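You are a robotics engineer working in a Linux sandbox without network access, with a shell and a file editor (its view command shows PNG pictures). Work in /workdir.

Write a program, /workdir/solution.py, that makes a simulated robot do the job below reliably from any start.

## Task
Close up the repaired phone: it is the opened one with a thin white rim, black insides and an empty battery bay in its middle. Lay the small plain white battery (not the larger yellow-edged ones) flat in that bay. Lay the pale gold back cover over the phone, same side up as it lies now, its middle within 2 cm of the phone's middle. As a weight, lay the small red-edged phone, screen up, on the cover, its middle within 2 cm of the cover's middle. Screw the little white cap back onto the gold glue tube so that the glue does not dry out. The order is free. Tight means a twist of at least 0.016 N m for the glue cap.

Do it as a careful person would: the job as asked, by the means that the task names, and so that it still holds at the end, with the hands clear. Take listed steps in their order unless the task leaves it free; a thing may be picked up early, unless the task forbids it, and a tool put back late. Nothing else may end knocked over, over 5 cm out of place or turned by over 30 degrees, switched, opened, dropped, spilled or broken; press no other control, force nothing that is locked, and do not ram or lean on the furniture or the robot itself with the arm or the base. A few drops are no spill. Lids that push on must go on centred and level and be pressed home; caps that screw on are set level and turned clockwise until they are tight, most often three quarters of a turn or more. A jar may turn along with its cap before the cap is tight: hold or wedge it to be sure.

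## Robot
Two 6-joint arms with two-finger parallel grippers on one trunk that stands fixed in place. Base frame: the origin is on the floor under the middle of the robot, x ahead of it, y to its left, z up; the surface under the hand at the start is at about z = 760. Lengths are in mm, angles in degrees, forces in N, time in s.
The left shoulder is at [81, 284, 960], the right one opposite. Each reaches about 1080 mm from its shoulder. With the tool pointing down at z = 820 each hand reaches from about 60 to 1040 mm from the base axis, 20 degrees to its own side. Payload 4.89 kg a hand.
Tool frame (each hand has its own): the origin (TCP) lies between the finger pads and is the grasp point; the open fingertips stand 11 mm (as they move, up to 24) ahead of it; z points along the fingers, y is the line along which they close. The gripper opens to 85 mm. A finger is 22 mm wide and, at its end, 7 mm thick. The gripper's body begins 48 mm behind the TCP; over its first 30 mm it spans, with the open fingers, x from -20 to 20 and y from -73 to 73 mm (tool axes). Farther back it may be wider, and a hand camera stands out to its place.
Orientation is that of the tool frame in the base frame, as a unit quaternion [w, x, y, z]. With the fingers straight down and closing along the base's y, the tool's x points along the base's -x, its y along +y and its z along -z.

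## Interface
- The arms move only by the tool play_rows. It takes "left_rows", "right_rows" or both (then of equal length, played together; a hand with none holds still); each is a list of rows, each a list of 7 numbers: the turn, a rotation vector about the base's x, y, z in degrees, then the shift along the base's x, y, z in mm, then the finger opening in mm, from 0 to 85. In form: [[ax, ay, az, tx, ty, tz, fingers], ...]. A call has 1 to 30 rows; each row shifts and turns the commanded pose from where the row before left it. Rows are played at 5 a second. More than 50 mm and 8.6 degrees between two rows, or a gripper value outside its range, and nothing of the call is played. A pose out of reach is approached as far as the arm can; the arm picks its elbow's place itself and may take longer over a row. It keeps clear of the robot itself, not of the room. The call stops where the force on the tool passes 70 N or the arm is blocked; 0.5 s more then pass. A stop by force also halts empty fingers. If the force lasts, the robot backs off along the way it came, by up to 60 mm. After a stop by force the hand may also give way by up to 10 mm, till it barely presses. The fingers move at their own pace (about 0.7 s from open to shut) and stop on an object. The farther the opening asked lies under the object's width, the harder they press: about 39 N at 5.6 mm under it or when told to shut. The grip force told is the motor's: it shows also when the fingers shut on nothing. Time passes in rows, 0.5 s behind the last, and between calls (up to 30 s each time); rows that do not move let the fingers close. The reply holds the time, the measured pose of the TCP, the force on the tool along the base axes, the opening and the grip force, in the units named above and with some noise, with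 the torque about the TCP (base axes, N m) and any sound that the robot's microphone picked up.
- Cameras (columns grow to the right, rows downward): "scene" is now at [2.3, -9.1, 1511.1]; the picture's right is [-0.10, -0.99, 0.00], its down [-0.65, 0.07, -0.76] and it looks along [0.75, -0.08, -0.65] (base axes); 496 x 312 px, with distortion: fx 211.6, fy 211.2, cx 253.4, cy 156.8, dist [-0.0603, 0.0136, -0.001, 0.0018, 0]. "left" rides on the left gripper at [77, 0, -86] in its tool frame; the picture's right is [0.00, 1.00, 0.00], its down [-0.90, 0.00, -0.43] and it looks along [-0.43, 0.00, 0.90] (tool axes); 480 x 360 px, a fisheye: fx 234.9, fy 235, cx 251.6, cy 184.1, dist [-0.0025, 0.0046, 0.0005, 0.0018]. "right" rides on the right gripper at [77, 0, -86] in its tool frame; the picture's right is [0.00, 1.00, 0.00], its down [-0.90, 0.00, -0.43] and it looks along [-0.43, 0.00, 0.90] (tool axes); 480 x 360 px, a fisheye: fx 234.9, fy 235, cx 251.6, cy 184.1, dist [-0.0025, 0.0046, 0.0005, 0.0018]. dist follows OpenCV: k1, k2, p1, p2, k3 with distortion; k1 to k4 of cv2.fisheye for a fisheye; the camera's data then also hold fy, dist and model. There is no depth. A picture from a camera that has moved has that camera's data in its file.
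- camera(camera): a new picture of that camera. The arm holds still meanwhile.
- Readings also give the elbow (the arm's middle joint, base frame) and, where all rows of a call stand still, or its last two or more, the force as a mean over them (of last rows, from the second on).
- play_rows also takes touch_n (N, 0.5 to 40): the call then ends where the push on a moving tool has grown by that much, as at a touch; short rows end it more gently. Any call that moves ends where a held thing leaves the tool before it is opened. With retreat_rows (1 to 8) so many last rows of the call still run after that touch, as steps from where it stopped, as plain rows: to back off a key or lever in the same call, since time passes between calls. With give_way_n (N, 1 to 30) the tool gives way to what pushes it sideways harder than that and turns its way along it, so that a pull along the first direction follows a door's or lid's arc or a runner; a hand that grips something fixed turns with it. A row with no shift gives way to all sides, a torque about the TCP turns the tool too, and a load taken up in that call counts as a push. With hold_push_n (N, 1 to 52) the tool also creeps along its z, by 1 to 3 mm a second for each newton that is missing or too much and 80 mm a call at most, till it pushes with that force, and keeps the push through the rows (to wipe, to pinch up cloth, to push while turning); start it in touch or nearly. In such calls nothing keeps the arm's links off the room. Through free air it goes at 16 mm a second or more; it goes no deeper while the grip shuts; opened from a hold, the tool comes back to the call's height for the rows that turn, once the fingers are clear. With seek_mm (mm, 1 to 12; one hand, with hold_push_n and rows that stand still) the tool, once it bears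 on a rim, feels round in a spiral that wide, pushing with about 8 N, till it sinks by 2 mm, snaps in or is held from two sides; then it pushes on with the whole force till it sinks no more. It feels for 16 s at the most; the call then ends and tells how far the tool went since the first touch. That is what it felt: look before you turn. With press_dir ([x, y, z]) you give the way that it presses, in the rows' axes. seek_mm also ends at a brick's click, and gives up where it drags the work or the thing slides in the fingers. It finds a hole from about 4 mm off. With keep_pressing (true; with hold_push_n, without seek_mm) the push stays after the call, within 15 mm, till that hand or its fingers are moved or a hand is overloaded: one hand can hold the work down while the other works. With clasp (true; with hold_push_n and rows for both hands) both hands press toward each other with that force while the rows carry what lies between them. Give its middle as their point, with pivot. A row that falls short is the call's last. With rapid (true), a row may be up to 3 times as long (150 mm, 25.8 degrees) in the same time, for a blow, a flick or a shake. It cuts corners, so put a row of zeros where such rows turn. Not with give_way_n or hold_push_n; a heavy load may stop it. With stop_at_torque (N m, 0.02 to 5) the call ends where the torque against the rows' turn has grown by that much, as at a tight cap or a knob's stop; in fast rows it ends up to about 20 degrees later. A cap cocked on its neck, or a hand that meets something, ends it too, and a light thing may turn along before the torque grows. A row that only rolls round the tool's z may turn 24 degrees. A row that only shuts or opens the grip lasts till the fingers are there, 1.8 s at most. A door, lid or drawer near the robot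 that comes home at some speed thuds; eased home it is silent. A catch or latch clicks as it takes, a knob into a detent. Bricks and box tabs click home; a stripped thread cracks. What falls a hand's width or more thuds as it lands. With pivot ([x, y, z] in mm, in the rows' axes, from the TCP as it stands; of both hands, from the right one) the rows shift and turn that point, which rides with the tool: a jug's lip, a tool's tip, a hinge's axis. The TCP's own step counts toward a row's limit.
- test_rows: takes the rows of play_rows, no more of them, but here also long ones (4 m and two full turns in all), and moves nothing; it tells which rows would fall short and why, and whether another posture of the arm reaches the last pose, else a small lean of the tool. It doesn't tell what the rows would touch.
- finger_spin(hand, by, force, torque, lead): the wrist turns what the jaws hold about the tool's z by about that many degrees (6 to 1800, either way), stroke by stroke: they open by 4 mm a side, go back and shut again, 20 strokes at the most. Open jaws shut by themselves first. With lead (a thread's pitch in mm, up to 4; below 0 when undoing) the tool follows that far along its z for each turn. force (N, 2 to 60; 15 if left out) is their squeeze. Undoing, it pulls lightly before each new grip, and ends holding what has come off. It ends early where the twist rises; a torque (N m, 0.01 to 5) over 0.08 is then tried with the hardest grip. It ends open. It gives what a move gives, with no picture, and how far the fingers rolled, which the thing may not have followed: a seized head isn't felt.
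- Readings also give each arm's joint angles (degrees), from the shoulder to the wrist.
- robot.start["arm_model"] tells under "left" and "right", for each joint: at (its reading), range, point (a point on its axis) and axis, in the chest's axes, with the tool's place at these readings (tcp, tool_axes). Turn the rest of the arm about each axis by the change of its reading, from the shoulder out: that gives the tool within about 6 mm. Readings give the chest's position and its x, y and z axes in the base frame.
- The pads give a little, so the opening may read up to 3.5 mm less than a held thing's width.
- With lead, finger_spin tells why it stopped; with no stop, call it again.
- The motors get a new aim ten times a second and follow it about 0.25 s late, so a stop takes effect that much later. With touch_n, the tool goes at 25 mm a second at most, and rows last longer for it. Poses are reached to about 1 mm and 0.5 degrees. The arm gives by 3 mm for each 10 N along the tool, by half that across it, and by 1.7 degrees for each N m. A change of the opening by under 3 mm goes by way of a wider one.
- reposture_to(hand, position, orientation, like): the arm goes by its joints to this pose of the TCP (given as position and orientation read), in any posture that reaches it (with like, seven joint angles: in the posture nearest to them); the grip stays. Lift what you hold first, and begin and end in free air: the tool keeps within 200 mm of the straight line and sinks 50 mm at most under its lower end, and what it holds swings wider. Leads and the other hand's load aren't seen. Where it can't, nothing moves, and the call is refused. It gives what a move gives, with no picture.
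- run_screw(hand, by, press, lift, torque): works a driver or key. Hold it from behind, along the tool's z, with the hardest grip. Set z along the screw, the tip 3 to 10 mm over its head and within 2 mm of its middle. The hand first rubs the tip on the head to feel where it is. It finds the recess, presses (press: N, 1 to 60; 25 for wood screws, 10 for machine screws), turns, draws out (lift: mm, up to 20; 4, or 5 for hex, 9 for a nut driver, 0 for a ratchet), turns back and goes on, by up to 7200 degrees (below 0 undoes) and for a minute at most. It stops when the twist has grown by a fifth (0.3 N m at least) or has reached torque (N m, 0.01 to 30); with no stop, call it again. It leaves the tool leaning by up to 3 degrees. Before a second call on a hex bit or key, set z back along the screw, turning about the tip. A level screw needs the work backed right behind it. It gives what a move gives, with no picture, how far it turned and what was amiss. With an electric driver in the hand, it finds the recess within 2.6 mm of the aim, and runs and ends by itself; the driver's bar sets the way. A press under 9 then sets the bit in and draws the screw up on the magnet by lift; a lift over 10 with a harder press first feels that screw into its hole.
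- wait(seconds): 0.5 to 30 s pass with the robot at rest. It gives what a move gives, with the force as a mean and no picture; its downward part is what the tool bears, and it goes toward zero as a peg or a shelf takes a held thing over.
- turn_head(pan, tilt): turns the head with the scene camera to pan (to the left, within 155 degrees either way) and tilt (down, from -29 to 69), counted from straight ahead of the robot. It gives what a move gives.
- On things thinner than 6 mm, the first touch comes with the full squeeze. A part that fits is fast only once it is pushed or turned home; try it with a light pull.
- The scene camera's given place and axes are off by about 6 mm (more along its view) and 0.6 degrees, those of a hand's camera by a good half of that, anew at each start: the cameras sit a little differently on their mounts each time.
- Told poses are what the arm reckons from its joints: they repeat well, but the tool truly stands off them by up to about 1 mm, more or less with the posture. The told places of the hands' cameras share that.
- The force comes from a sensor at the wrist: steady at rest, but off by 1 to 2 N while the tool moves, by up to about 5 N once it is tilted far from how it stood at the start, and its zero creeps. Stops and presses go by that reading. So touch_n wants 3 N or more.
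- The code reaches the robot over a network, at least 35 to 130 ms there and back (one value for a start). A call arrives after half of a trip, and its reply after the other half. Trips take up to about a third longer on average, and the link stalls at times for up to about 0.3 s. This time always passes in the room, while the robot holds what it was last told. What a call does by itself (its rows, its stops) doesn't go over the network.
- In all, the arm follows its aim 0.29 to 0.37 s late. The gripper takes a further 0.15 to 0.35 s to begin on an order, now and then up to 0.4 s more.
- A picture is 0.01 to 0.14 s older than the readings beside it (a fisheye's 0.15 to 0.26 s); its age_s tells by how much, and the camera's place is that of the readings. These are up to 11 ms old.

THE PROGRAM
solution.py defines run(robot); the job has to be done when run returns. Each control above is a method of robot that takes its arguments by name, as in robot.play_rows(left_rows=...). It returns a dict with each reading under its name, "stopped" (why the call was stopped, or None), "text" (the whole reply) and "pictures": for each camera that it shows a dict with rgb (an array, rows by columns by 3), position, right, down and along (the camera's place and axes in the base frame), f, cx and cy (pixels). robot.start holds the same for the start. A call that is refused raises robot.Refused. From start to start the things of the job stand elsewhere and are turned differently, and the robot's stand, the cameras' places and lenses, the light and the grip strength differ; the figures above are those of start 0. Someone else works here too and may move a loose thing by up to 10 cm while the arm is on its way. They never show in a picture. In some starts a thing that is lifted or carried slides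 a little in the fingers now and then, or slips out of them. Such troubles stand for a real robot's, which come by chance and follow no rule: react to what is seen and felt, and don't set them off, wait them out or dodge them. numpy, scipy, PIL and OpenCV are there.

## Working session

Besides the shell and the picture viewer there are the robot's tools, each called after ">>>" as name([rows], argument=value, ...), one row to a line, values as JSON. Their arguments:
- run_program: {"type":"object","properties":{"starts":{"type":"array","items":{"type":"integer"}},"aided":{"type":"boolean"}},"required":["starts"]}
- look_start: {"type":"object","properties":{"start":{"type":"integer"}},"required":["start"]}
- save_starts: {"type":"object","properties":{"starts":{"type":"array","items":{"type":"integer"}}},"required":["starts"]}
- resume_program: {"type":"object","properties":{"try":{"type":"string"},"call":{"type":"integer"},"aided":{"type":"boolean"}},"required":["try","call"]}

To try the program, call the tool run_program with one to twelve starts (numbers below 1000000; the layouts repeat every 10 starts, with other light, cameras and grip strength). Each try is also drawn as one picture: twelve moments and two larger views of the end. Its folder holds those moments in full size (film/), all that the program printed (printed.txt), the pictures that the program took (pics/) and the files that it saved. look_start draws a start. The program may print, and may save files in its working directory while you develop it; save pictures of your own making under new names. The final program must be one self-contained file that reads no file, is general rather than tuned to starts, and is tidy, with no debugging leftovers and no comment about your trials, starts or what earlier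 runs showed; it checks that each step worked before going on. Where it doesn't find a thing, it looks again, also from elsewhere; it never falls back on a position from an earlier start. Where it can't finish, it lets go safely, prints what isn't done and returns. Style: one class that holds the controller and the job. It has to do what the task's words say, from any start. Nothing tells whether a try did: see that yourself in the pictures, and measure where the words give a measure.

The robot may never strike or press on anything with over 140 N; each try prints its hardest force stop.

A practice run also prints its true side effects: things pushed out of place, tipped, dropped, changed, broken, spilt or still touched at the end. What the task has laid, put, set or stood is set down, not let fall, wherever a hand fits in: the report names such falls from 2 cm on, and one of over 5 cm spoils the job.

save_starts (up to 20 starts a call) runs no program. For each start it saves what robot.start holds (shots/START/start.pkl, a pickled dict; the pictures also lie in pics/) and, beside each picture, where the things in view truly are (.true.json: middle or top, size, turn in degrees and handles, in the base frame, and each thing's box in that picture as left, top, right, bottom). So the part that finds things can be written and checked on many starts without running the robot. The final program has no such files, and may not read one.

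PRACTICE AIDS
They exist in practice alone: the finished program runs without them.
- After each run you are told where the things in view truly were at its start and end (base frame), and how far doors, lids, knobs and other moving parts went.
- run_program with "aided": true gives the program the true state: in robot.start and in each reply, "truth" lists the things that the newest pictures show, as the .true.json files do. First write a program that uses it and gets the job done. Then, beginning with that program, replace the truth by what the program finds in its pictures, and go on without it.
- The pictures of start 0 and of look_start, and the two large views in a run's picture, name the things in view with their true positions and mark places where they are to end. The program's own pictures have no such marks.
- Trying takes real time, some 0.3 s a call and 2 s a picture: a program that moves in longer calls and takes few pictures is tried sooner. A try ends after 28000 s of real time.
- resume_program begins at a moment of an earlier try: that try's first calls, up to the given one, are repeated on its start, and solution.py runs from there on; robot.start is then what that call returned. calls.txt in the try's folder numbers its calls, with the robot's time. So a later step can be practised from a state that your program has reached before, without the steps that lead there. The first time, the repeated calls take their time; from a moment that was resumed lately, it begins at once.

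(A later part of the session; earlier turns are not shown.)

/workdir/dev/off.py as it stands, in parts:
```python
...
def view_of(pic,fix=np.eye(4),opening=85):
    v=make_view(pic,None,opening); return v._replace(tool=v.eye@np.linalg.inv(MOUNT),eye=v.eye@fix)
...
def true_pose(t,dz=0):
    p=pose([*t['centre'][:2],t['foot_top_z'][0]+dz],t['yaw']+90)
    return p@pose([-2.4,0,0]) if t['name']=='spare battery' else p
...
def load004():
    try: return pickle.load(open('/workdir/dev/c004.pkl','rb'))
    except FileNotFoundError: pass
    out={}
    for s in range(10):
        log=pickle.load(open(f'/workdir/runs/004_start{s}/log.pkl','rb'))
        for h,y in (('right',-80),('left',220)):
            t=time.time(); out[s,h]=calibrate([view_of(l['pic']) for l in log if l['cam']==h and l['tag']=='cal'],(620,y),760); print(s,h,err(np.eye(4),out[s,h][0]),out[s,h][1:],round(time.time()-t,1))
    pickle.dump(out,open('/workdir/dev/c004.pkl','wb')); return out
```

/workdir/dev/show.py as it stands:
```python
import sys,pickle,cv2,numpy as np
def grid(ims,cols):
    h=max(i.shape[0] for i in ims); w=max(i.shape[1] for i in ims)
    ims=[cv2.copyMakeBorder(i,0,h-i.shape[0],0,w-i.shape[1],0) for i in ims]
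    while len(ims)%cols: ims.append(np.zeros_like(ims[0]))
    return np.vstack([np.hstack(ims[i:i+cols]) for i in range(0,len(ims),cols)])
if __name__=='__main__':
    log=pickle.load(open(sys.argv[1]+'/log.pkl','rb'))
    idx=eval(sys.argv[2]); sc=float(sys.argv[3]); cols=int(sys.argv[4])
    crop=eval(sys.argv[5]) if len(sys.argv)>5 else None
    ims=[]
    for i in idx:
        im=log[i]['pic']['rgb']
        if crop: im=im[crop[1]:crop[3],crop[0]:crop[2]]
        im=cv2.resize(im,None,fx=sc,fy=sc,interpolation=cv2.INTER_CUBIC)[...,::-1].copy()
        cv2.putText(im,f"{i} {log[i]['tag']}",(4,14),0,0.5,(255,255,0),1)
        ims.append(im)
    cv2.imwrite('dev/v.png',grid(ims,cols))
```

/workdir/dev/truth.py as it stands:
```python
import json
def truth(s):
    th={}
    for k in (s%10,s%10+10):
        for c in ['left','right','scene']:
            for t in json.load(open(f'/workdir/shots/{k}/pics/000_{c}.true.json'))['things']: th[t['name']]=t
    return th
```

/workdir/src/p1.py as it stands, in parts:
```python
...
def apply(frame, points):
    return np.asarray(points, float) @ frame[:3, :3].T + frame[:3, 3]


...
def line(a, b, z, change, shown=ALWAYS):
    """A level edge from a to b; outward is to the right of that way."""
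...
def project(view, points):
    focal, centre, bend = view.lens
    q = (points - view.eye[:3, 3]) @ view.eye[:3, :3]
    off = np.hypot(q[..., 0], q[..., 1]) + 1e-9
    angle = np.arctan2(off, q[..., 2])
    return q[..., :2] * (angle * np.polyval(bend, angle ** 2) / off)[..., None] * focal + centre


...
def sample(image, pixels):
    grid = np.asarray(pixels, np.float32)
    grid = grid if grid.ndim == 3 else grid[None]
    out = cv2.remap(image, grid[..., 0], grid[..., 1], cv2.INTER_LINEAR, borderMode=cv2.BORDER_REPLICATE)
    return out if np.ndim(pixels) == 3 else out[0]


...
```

View /workdir/dev/v.png

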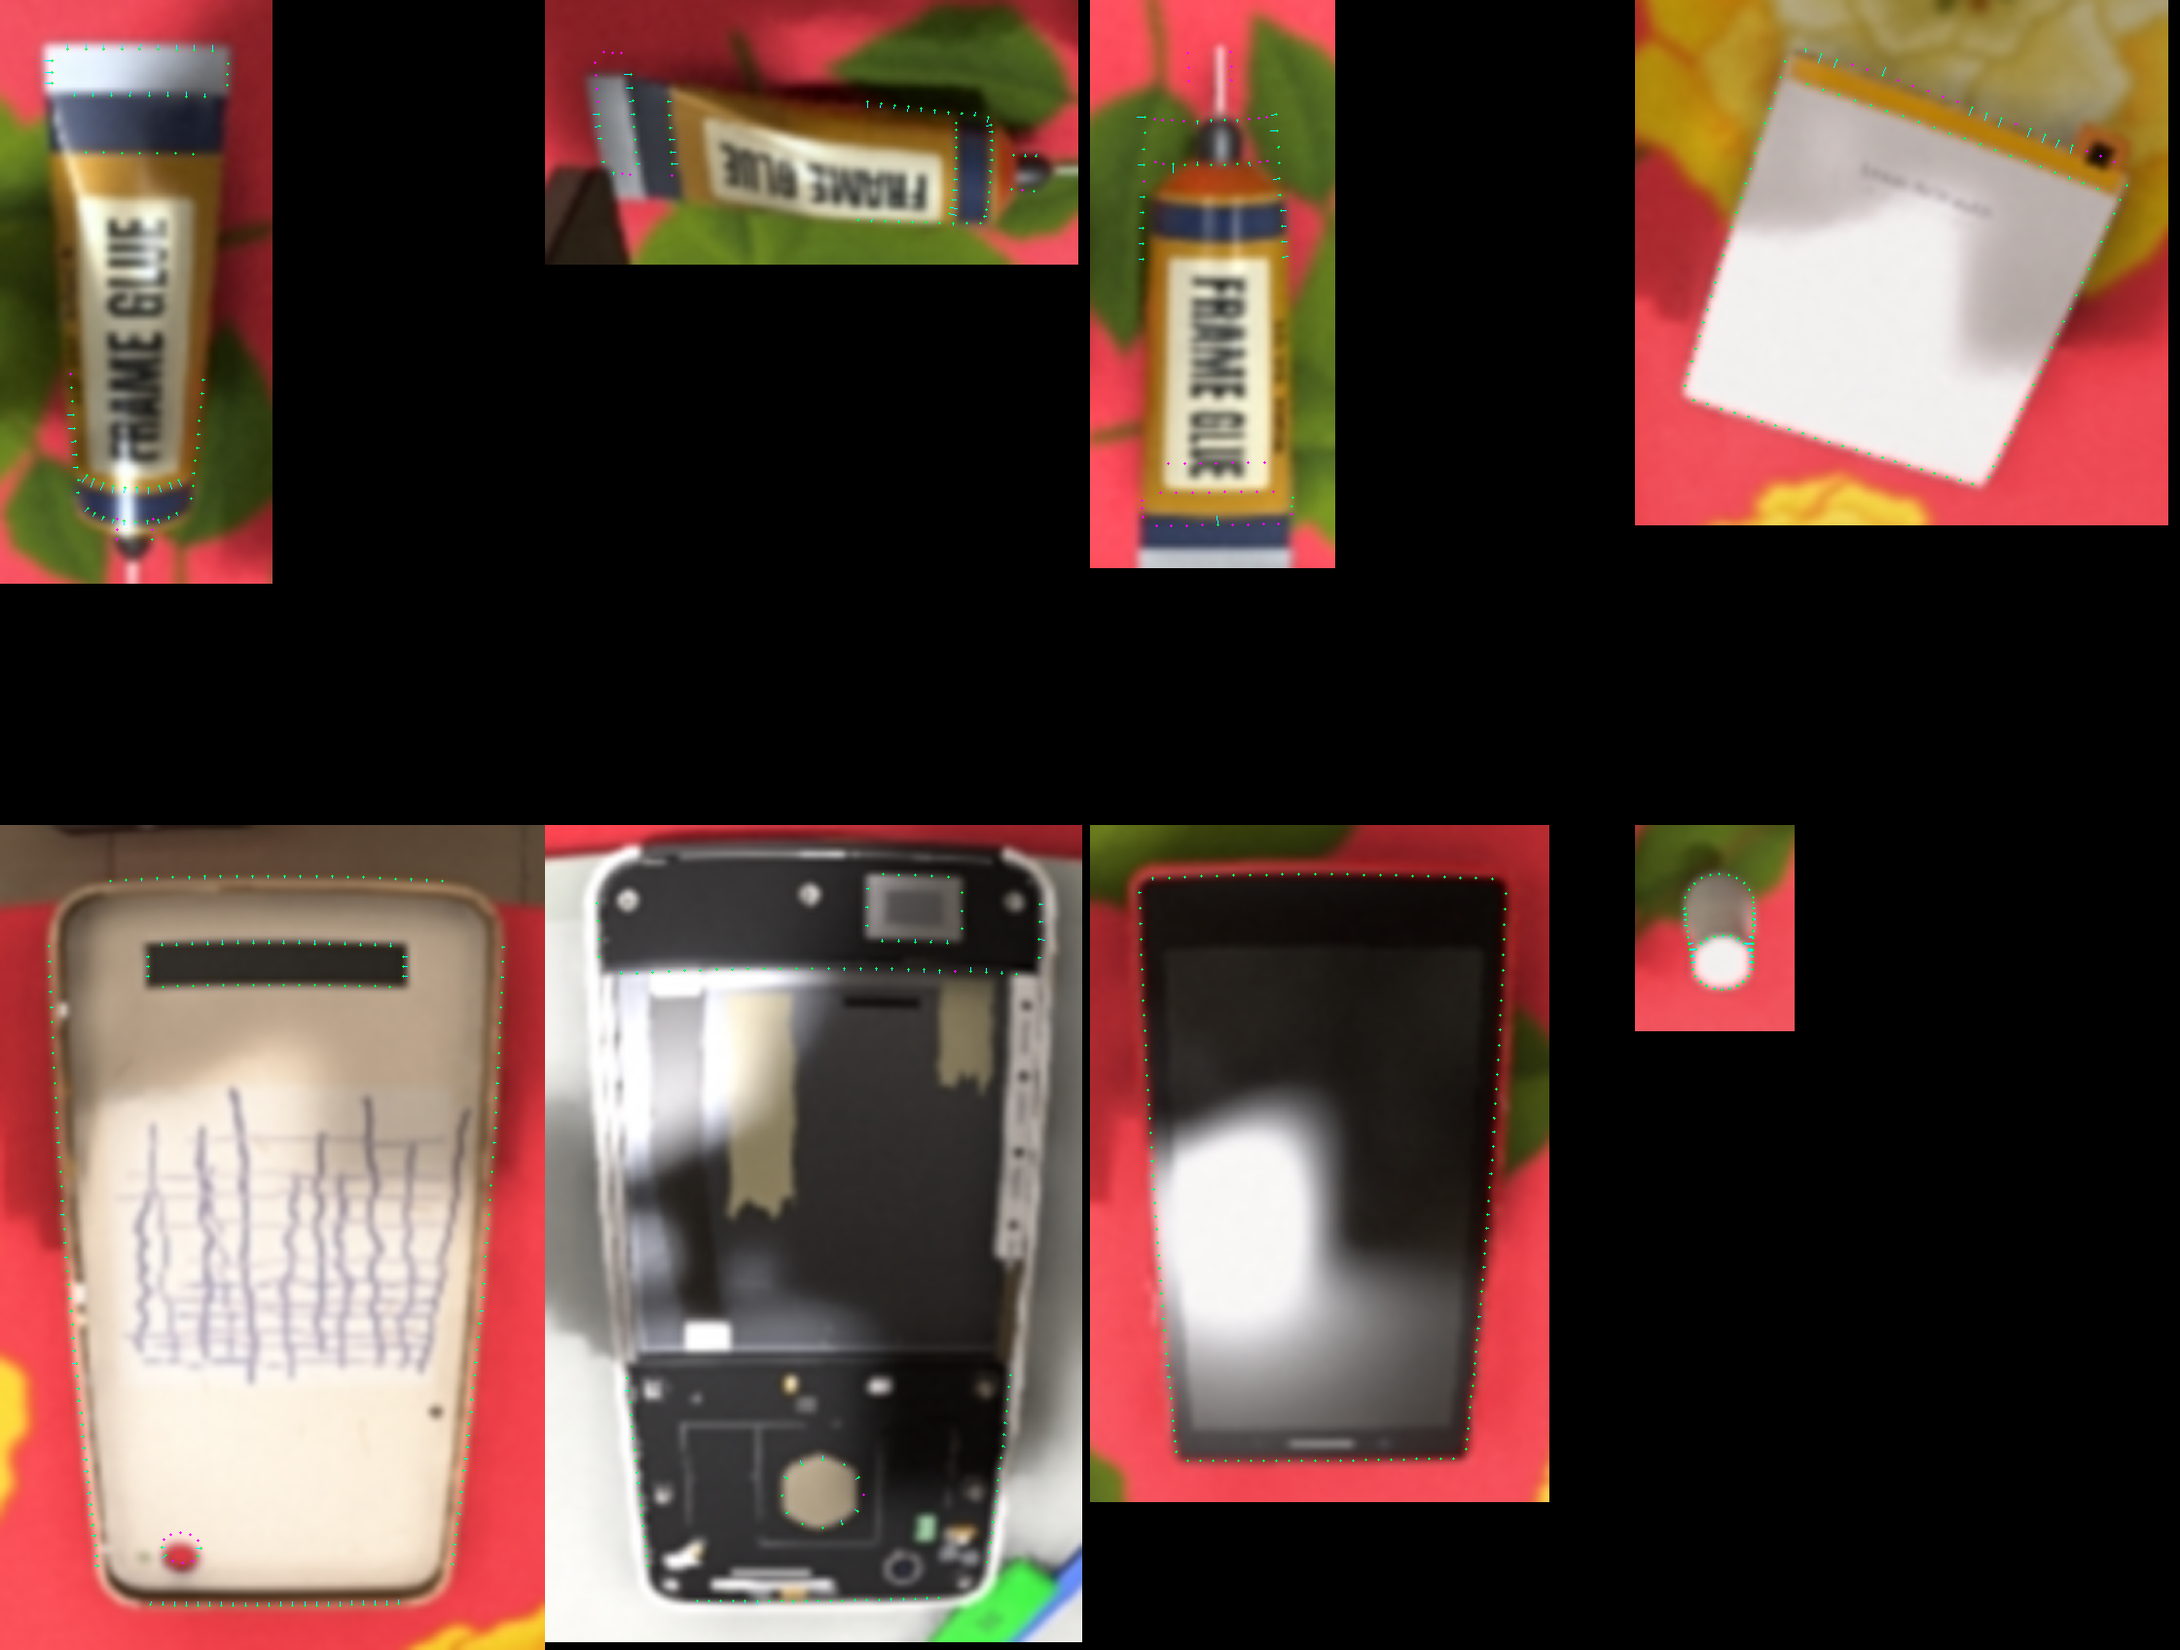

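View /workdir/start0/pics/000_scene.png

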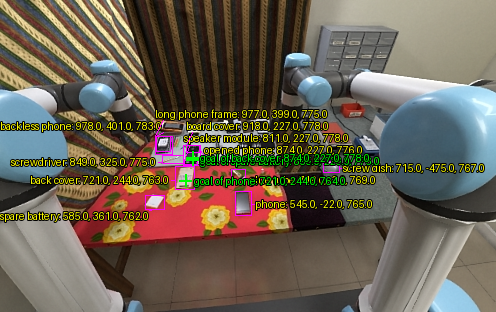

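```bash
cd /workdir && cat solution.py && python3 - <<'E'
import pickle
for r in ['004_start0','005_start0','006_start0','007_start0','008_start0','011_start0','010_start21','010_start29']:
    log=pickle.load(open(f'runs/{r}/log.pkl','rb'))
    print(r,[(i,l['cam'][0],l['tag']) for i,l in enumerate(log)])
E
```

```text
import numpy as np, cv2, pickle, json
from scipy.spatial.transform import Rotation as Rot

def down(yaw):
    """tool pointing down; yaw 0: camera on the robot's side"""
    return Rot.from_euler('z', yaw, degrees=True).as_matrix() @ np.diag([-1., 1., -1.])

class Base:
    def __init__(s, robot):
        s.r = robot; s.last = robot.start; s.grip = {'left': 85., 'right': 85.}; s.log=[]; s.truth={}
        s.note(robot.start)
    def note(s, rep):
        if 'left_position' in rep: s.last = rep
        for t in (rep.get('truth') or []):
            if isinstance(t,dict): s.truth[t['name']] = t
        return rep
    def pose(s, h):
        q = s.last[h + '_orientation']
        return np.array(s.last[h + '_position'], float), Rot.from_quat([q[1], q[2], q[3], q[0]]).as_matrix()
    def rows(s, h, p, R, g, step, turn, n=None):
        p0, R0 = s.pose(h)
        p = p0 if p is None else np.array(p, float); R = R0 if R is None else R
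        rv = Rot.from_matrix(R @ R0.T).as_rotvec(degrees=True); d = p - p0
        n = n or max(1, int(np.ceil(max(np.linalg.norm(d) / step, np.linalg.norm(rv) / turn))))
        if g is not None: s.grip[h] = g
        return [[*map(float, rv / n), *map(float, d / n), float(s.grip[h])]] * n
    def move(s, h, p=None, R=None, g=None, step=40, turn=8, **kw):
        rows = s.rows(h, p, R, g, step, turn)
        while rows:
            rep = s.note(s.r.play_rows(**{h + '_rows': rows[:30]}, **kw)); rows = rows[30:]
            if rep['stopped']: break
        return rep
    def hand(s, h, g, n=1):
        s.grip[h] = g
        return s.note(s.r.play_rows(**{h + '_rows': [[0, 0, 0, 0, 0, 0, g]] * n}))
    def shot(s, cam, tag=''):
        rep = s.note(s.r.camera(camera=cam))
        pic = rep['pictures'][cam]
        s.log.append(dict(tag=tag, cam=cam, pic=pic, rep={k: v for k, v in rep.items() if k != 'pictures'}))
        return pic
    def save(s):
        pickle.dump(s.log, open('log.pkl', 'wb'))

def run(robot):
    b = Base(robot); T = b.truth; b.grip={'left':7,'right':17}; h='left'
    def c(n): return np.array(T[n].get('centre', T[n].get('top')), float)
    def info():
        b.shot('right'); return f"cap {T['glue cap']['centre']} {T['glue cap']['tilt']} tube {T['glue tube']['centre']} {T['glue tube']['tilt']}"
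    R=down(-100); p0=np.array([562.9,-122.3,930.])
    b.move(h,p0+[0,0,15],R); b.move(h,p0,R); b.hand(h,7,2); print(b.pose(h)[0],info())
    cam=R@np.array([77,0,-86.])
    for i,(dz,lean) in enumerate(((95,0),(115,0),(115,25))):
        p=np.array([562,-124,880+dz])-cam+R@np.array([lean,0,0]); 
        b.move(h,[*b.pose(h)[0][:2],950],R); b.move(h,[p[0],p[1],950],R); b.move(h,p,R); b.hand(h,7); b.shot(h,'top'); b.shot('right','side')
    b.move(h,[*b.pose(h)[0][:2],950],R); b.move(h,p0+[0,0,15],R)
    for d in ((0,0),(1,0),(2,0),(3,0),(-2,0),(0,2),(0,-3)):
        p=p0+[d[0],d[1],0]; b.move(h,p,R); b.hand(h,7,2)
        b.move(h,p-[0,0,25],R,step=1.5,touch_n=3); z1=b.pose(h)[0]; f=b.last['left_force']
        rep=b.note(robot.play_rows(left_rows=[[0,0,0,0,0,0,7]]*6,hold_push_n=4,give_way_n=1)); print(d,z1,f,'push',b.pose(h)[0],rep['left_force'],rep['stopped'],info())
        b.move(h,b.pose(h)[0]*[1,1,0]+[0,0,930],R,step=5)
    b.save()
004_start0 [(0, 'r', 'survey'), (1, 'r', 'survey'), (2, 'r', 'cal'), (3, 'r', 'cal'), (4, 'r', 'cal'), (5, 'r', 'cal'), (6, 'r', 'cal'), (7, 'r', 'tube'), (8, 'r', 'tube'), (9, 'r', 'tube'), (10, 'l', 'survey'), (11, 'l', 'survey'), (12, 'l', 'cal'), (13, 'l', 'cal'), (14, 'l', 'cal'), (15, 'l', 'cal'), (16, 'l', 'cal'), (17, 'l', 'battery'), (18, 'l', 'cover'), (19, 'l', 'opened'), (20, 'l', 'phone'), (21, 'l', 'cap')]
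005_start0 [(0, 'l', 'spare battery'), (1, 'l', 'spare battery'), (2, 'l', 'spare battery'), (3, 'l', 'spare battery'), (4, 'l', 'spare battery'), (5, 'l', 'spare battery'), (6, 'l', 'spare battery'), (7, 'l', 'back cover'), (8, 'l', 'back cover'), (9, 'l', 'back cover'), (10, 'l', 'back cover'), (11, 'l', 'back cover'), (12, 'l', 'back cover'), (13, 'l', 'back cover'), (14, 'l', 'phone'), (15, 'l', 'phone'), (16, 'l', 'phone'), (17, 'l', 'phone'), (18, 'l', 'phone'), (19, 'l', 'phone'), (20, 'l', 'phone')]
006_start0 [(0, 'l', 'glue cap'), (1, 'l', 'glue cap'), (2, 'l', 'glue cap'), (3, 'r', 'glue tube'), (4, 'r', 'glue tube'), (5, 'r', 'glue tube'), (6, 'r', 'glue tube'), (7, 's', 'scene'), (8, 'l', 'glue cap'), (9, 'l', 'glue tube'), (10, 'r', 'glue tube'), (11, 's', 'scene')]
007_start0 [(0, 'r', ''), (1, 'r', ''), (2, 'l', ''), (3, 'r', ''), (4, 'l', ''), (5, 'r', ''), (6, 'r', ''), (7, 'r', ''), (8, 'r', ''), (9, 'r', ''), (10, 'r', '')]
008_start0 [(0, 'r', ''), (1, 'r', ''), (2, 'r', ''), (3, 'r', ''), (4, 'r', '')]
011_start0 [(0, 'r', ''), (1, 'l', 'top'), (2, 'r', 'side'), (3, 'l', 'top'), (4, 'r', 'side'), (5, 'l', 'top'), (6, 'r', 'side'), (7, 'r', ''), (8, 'r', ''), (9, 'r', ''), (10, 'r', ''), (11, 'r', ''), (12, 'r', ''), (13, 'r', '')]
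010_start21 [(0, 'l', 'spare battery'), (1, 'l', 'spare battery'), (2, 'l', 'spare battery'), (3, 'l', 'spare battery'), (4, 'l', 'spare battery'), (5, 'l', 'spare battery'), (6, 'l', 'spare battery'), (7, 'l', 'spare battery'), (8, 'l', 'spare battery'), (9, 'l', 'spare battery'), (10, 'l', 'spare battery'), (11, 'l', 'spare battery'), (12, 'l', 'back cover'), (13, 'l', 'back cover'), (14, 'l', 'back cover'), (15, 'l', 'back cover'), (16, 'l', 'back cover'), (17, 'l', 'back cover'), (18, 'l', 'back cover'), (19, 'l', 'back cover'), (20, 'l', 'back cover'), (21, 'l', 'back cover'), (22, 'l', 'back cover'), (23, 'l', 'back cover'), (24, 'l', 'back cover'), (25, 'l', 'back cover'), (26, 'l', 'back cover'), (27, 'l', 'back cover'), (28, 'l', 'back cover'), (29, 'l', 'back cover'), (30, 'l', 'phone'), (31, 'l', 'phone'), (32, 'l', 'phone'), (33, 'l', 'phone'), (34, 'l', 'phone'), (35, 'l', 'phone'), (36, 'l', 'glue cap'), (37, 'l', 'glue cap'), (38, 'l', 'glue cap'), (39, 'l', 'glue cap'), (40, 'l', 'glue cap'), (41, 'r', 'glue tube'), (42, 'r', 'glue tube'), (43, 'r', 'glue tube'), (44, 'r', 'glue tube'), (45, 'r', 'glue tube'), (46, 'r', 'glue tube'), (47, 'l', 'glue cap'), (48, 'r', 'glue tube'), (49, 'r', 'glue tube')]
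010_start29 [(0, 'l', 'spare battery'), (1, 'l', 'spare battery'), (2, 'l', 'spare battery'), (3, 'l', 'spare battery'), (4, 'l', 'spare battery'), (5, 'l', 'spare battery'), (6, 'l', 'back cover'), (7, 'l', 'back cover'), (8, 'l', 'back cover'), (9, 'l', 'back cover'), (10, 'l', 'back cover'), (11, 'l', 'back cover'), (12, 'l', 'phone'), (13, 'l', 'phone'), (14, 'l', 'phone'), (15, 'l', 'phone'), (16, 'l', 'phone'), (17, 'l', 'phone'), (18, 'l', 'glue cap'), (19, 'l', 'glue cap'), (20, 'l', 'glue cap'), (21, 'l', 'glue cap'), (22, 'l', 'glue cap'), (23, 'r', 'glue tube'), (24, 'r', 'glue tube'), (25, 'r', 'glue tube'), (26, 'r', 'glue tube'), (27, 'r', 'glue tube'), (28, 'r', 'glue tube'), (29, 'l', 'glue cap'), (30, 'r', 'glue tube'), (31, 'r', 'glue tube')]
```

```bash
cd /workdir && cat > dev/t2.py <<'E'
from off import *
C=load004(); ims=[]
for s in (0,3):
    log=pickle.load(open(f'runs/004_start{s}/log.pkl','rb')); T=truth(s); print(T['glue tube'])
    for l in log:
        if l['tag']!='tube': continue
        fix,z,_=C[s,l['cam']]; v=view_of(l['pic'],fix); tp=true_pose(T['glue tube'],z-760)
        print(apply(np.linalg.inv(tp),v.eye[:3,3]))
        u,w=np.meshgrid(np.arange(-55,55,1/8),np.arange(22,-22,-1/8)); g=apply(tp,np.dstack([u,w,np.full_like(u,9)]))
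        im=sample(l['pic']['rgb'].astype(np.float32),project(v,g)).astype(np.uint8)[...,::-1].copy()
        for k in range(-50,55,10): cv2.line(im,(int((k+55)*8),0),(int((k+55)*8),20),(255,255,0),1); cv2.putText(im,str(k),(int((k+55)*8),32),0,.4,(255,255,0))
        for k in range(-20,21,5): cv2.line(im,(0,int((22-k)*8)),(15,int((22-k)*8)),(255,255,0),1)
        ims.append(im)
cv2.imwrite('dev/v.png',grid([ims[i] for i in (0,3,1,4,2,5)],2))
E
python3 dev/t2.py
```

```text
{'name': 'glue tube', 'centre': [719.0, -3.0, 769.0], 'size': [28.0, 18.0, 93.0], 'yaw': -45.0, 'tilt': 90, 'foot_top_z': [760.0, 778.0], 'box': [293, 140, 306, 153]}
[-45.78   2.66 138.56]
[ 18.58  87.61 138.83]
[ 46.28  -3.43 138.64]
{'name': 'glue tube', 'centre': [669.0, -103.0, 769.0], 'size': [28.0, 18.0, 93.0], 'yaw': -45.0, 'tilt': 90, 'foot_top_z': [760.0, 778.0], 'box': [278, 159, 296, 175]}
[-49.38  -1.83 131.84]
[ 11.73  91.62 132.75]
[ 49.89   2.68 132.06]
```

View /workdir/dev/v.png

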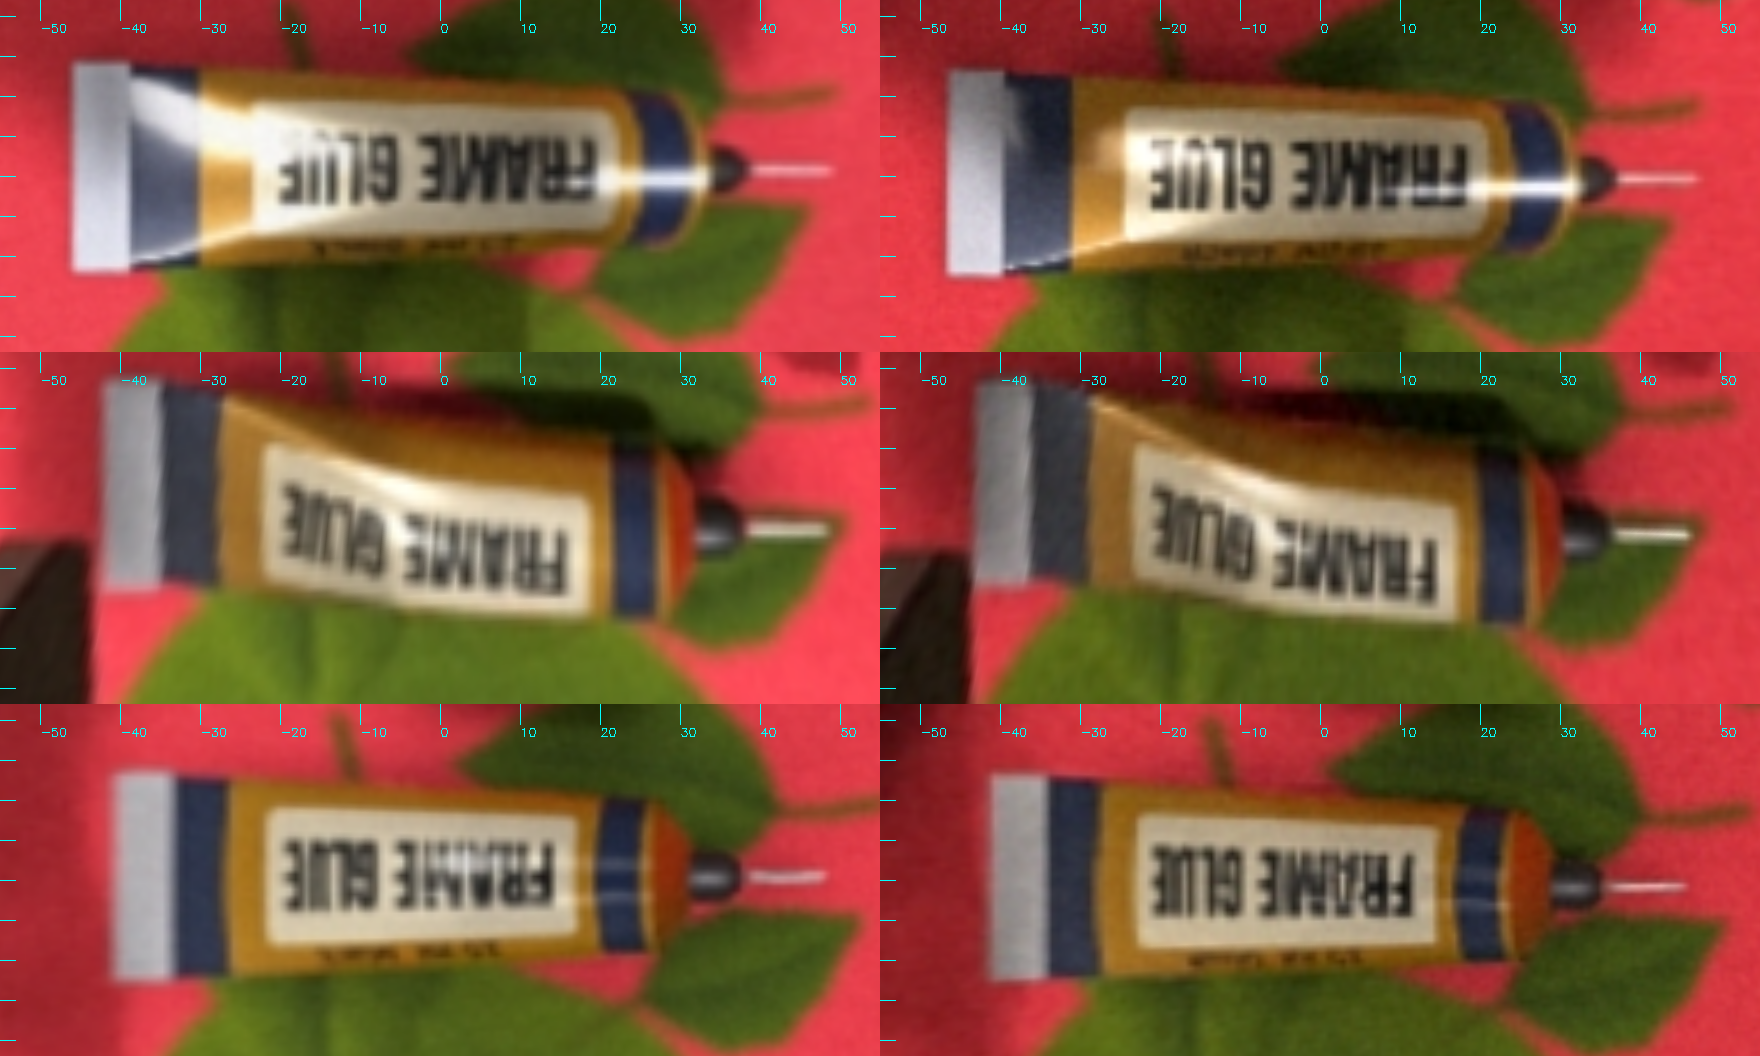

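```bash
cd /workdir && python3 - <<'E'
import pickle
log=pickle.load(open('runs/010_start29/log.pkl','rb'))
for i in range(23,32):
    print(i,[ (t['name'],t['centre'],t['yaw'],t['tilt'],t['foot_top_z']) for t in log[i]['rep']['truth'] if t['name'] in('glue tube','glue cap')])
E
python3 dev/show.py runs/010_start29 "[23,24,25,26,27,28,29,30,31]" 1.3 3
```

```text
23 [('glue tube', [769.0, -3.0, 769.0], -45.0, 90, [760.0, 778.0]), ('glue cap', [520.0, 200.0, 830.0], -90.0, 3, [819.0, 841.0])]
24 [('glue tube', [769.0, -3.0, 769.0], -45.0, 90, [760.0, 778.0]), ('glue cap', [520.0, 200.0, 830.0], -90.0, 3, [819.0, 841.0])]
25 [('glue tube', [769.0, -3.0, 769.0], -45.0, 90, [760.0, 779.0]), ('glue cap', [520.0, 200.0, 830.0], -90.0, 3, [819.0, 841.0])]
26 [('glue tube', [768.0, -3.0, 807.0], -45.0, 90, [797.0, 816.0]), ('glue cap', [520.0, 200.0, 830.0], -90.0, 3, [819.0, 841.0])]
27 [('glue tube', [588.0, -126.0, 824.0], 70.0, 90, [814.0, 833.0]), ('glue cap', [520.0, 200.0, 830.0], -90.0, 3, [819.0, 841.0])]
28 [('glue tube', [565.0, -124.0, 871.0], 69.0, 1, [824.0, 917.0]), ('glue cap', [521.0, 200.0, 830.0], -90.0, 3, [819.0, 841.0])]
29 [('glue tube', [565.0, -124.0, 870.0], 69.0, 1, [824.0, 917.0]), ('glue cap', [562.0, -124.0, 940.0], -91.0, 3, [929.0, 951.0])]
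30 [('glue tube', [589.0, -126.0, 823.0], 69.0, 90, [813.0, 834.0]), ('glue cap', [519.0, 200.0, 930.0], -90.0, 3, [919.0, 941.0])]
31 [('glue tube', [767.0, 21.0, 765.0], 67.0, 82, [747.0, 784.0]), ('glue cap', [519.0, 200.0, 930.0], -90.0, 3, [919.0, 941.0])]
```

View /workdir/dev/v.png

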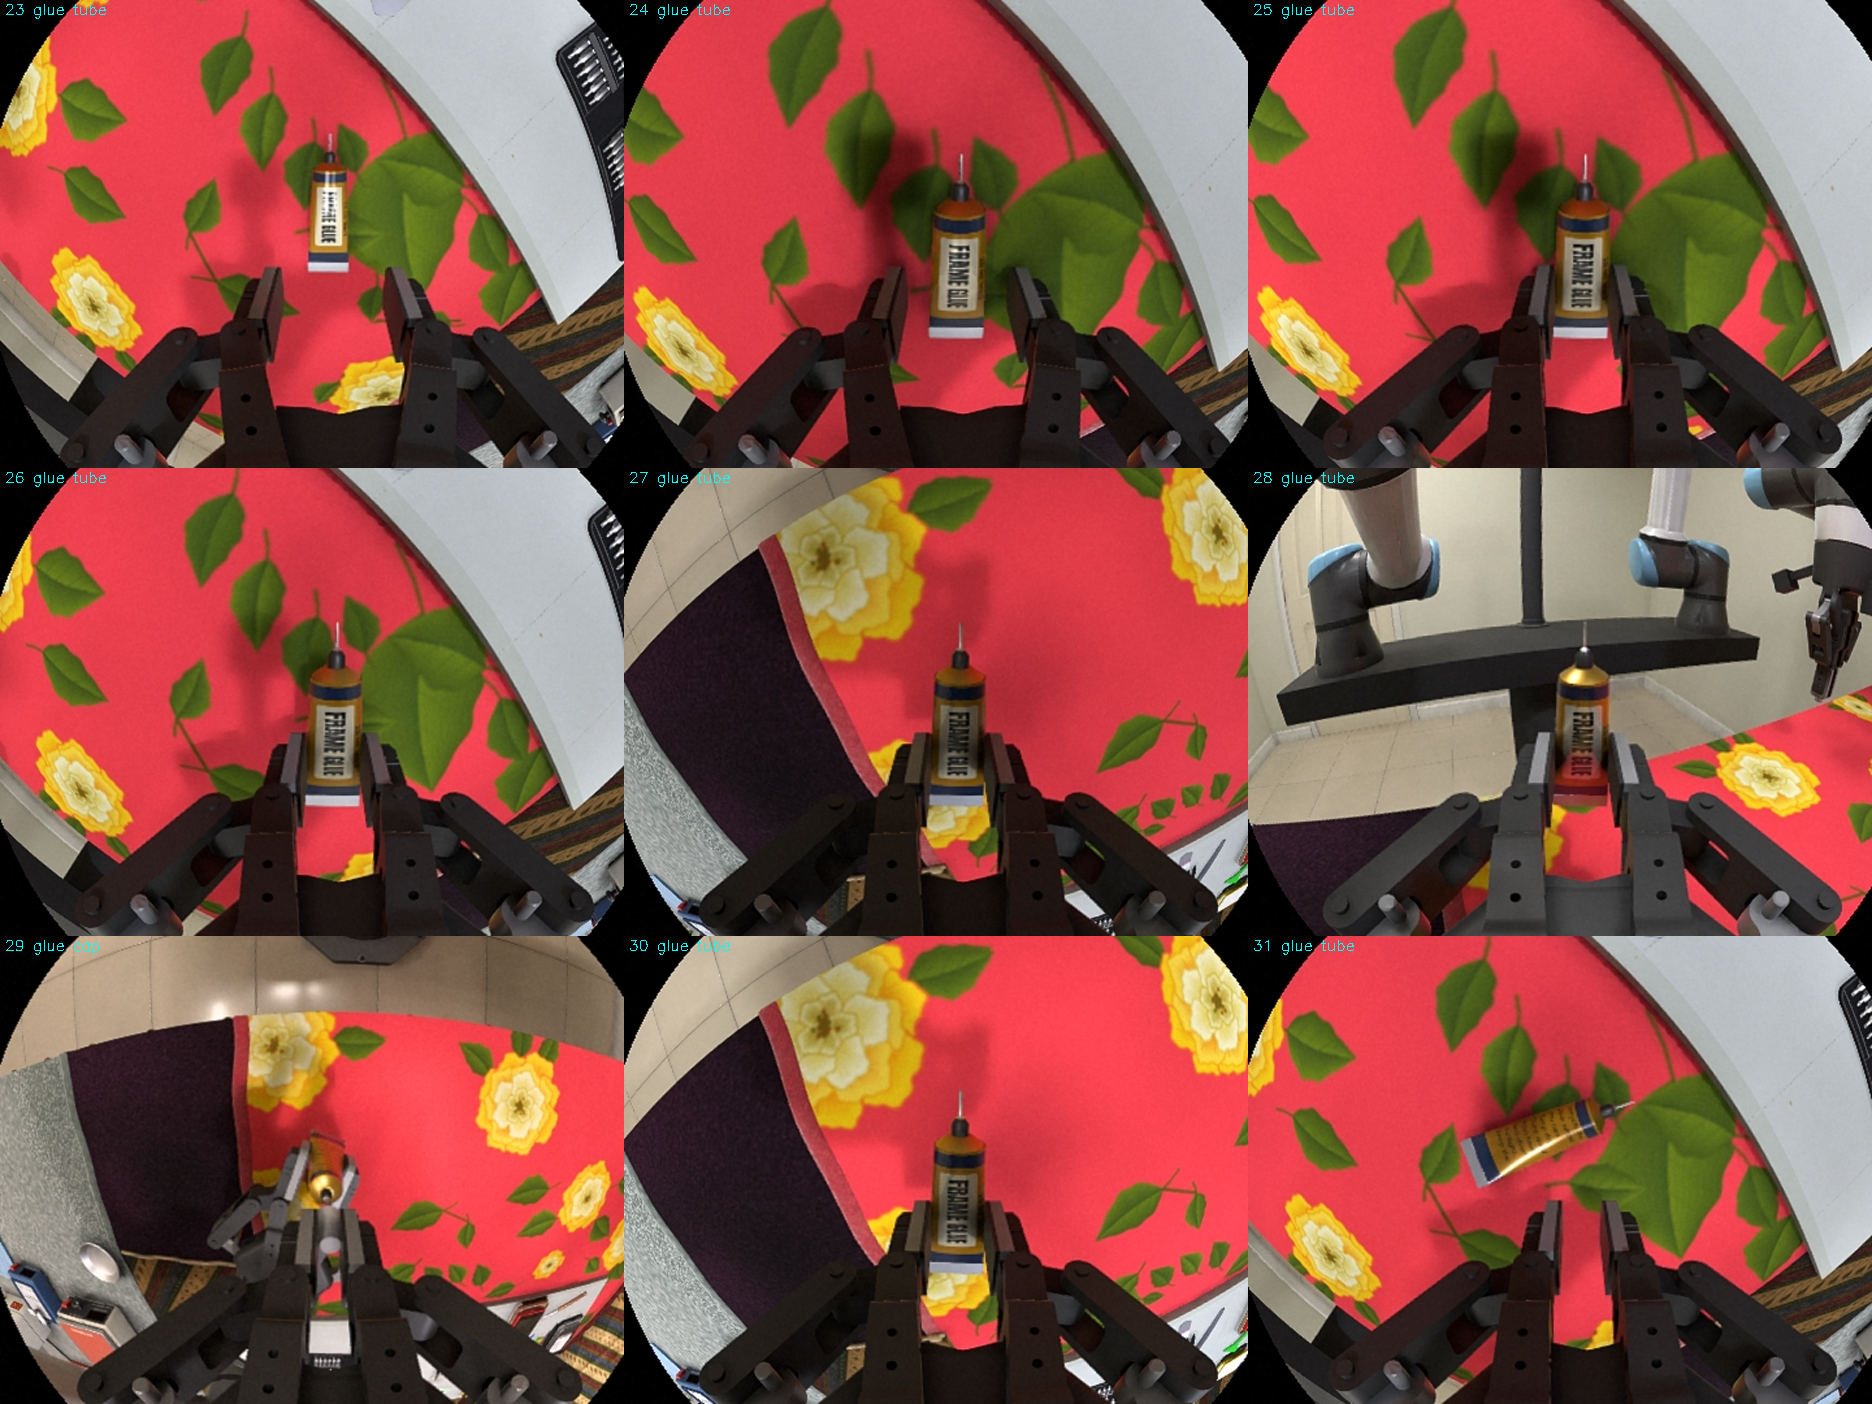

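```bash
cd /workdir && python3 - <<'E'
import sys; sys.path.insert(0,'dev')
from off import *
ims=[]
for r,i,c in (('011_start0',1,(170,10,330,290)),('011_start0',3,(170,10,330,290)),('011_start0',5,(170,10,330,290)),('011_start0',2,(170,40,330,320)),('006_start0',1,(170,60,330,340)),('006_start0',2,(170,60,330,340)),('007_start0',2,(170,60,330,340)),('008_start0',4,(170,40,330,320))):
    l=pickle.load(open(f'runs/{r}/log.pkl','rb'))[i]
    ims.append(cv2.resize(l['pic']['rgb'][c[1]:c[3],c[0]:c[2],::-1],None,fx=2.8,fy=2.8,interpolation=cv2.INTER_CUBIC))
cv2.imwrite('dev/v.png',grid(ims,4))
E
```

```text
(no output)
```

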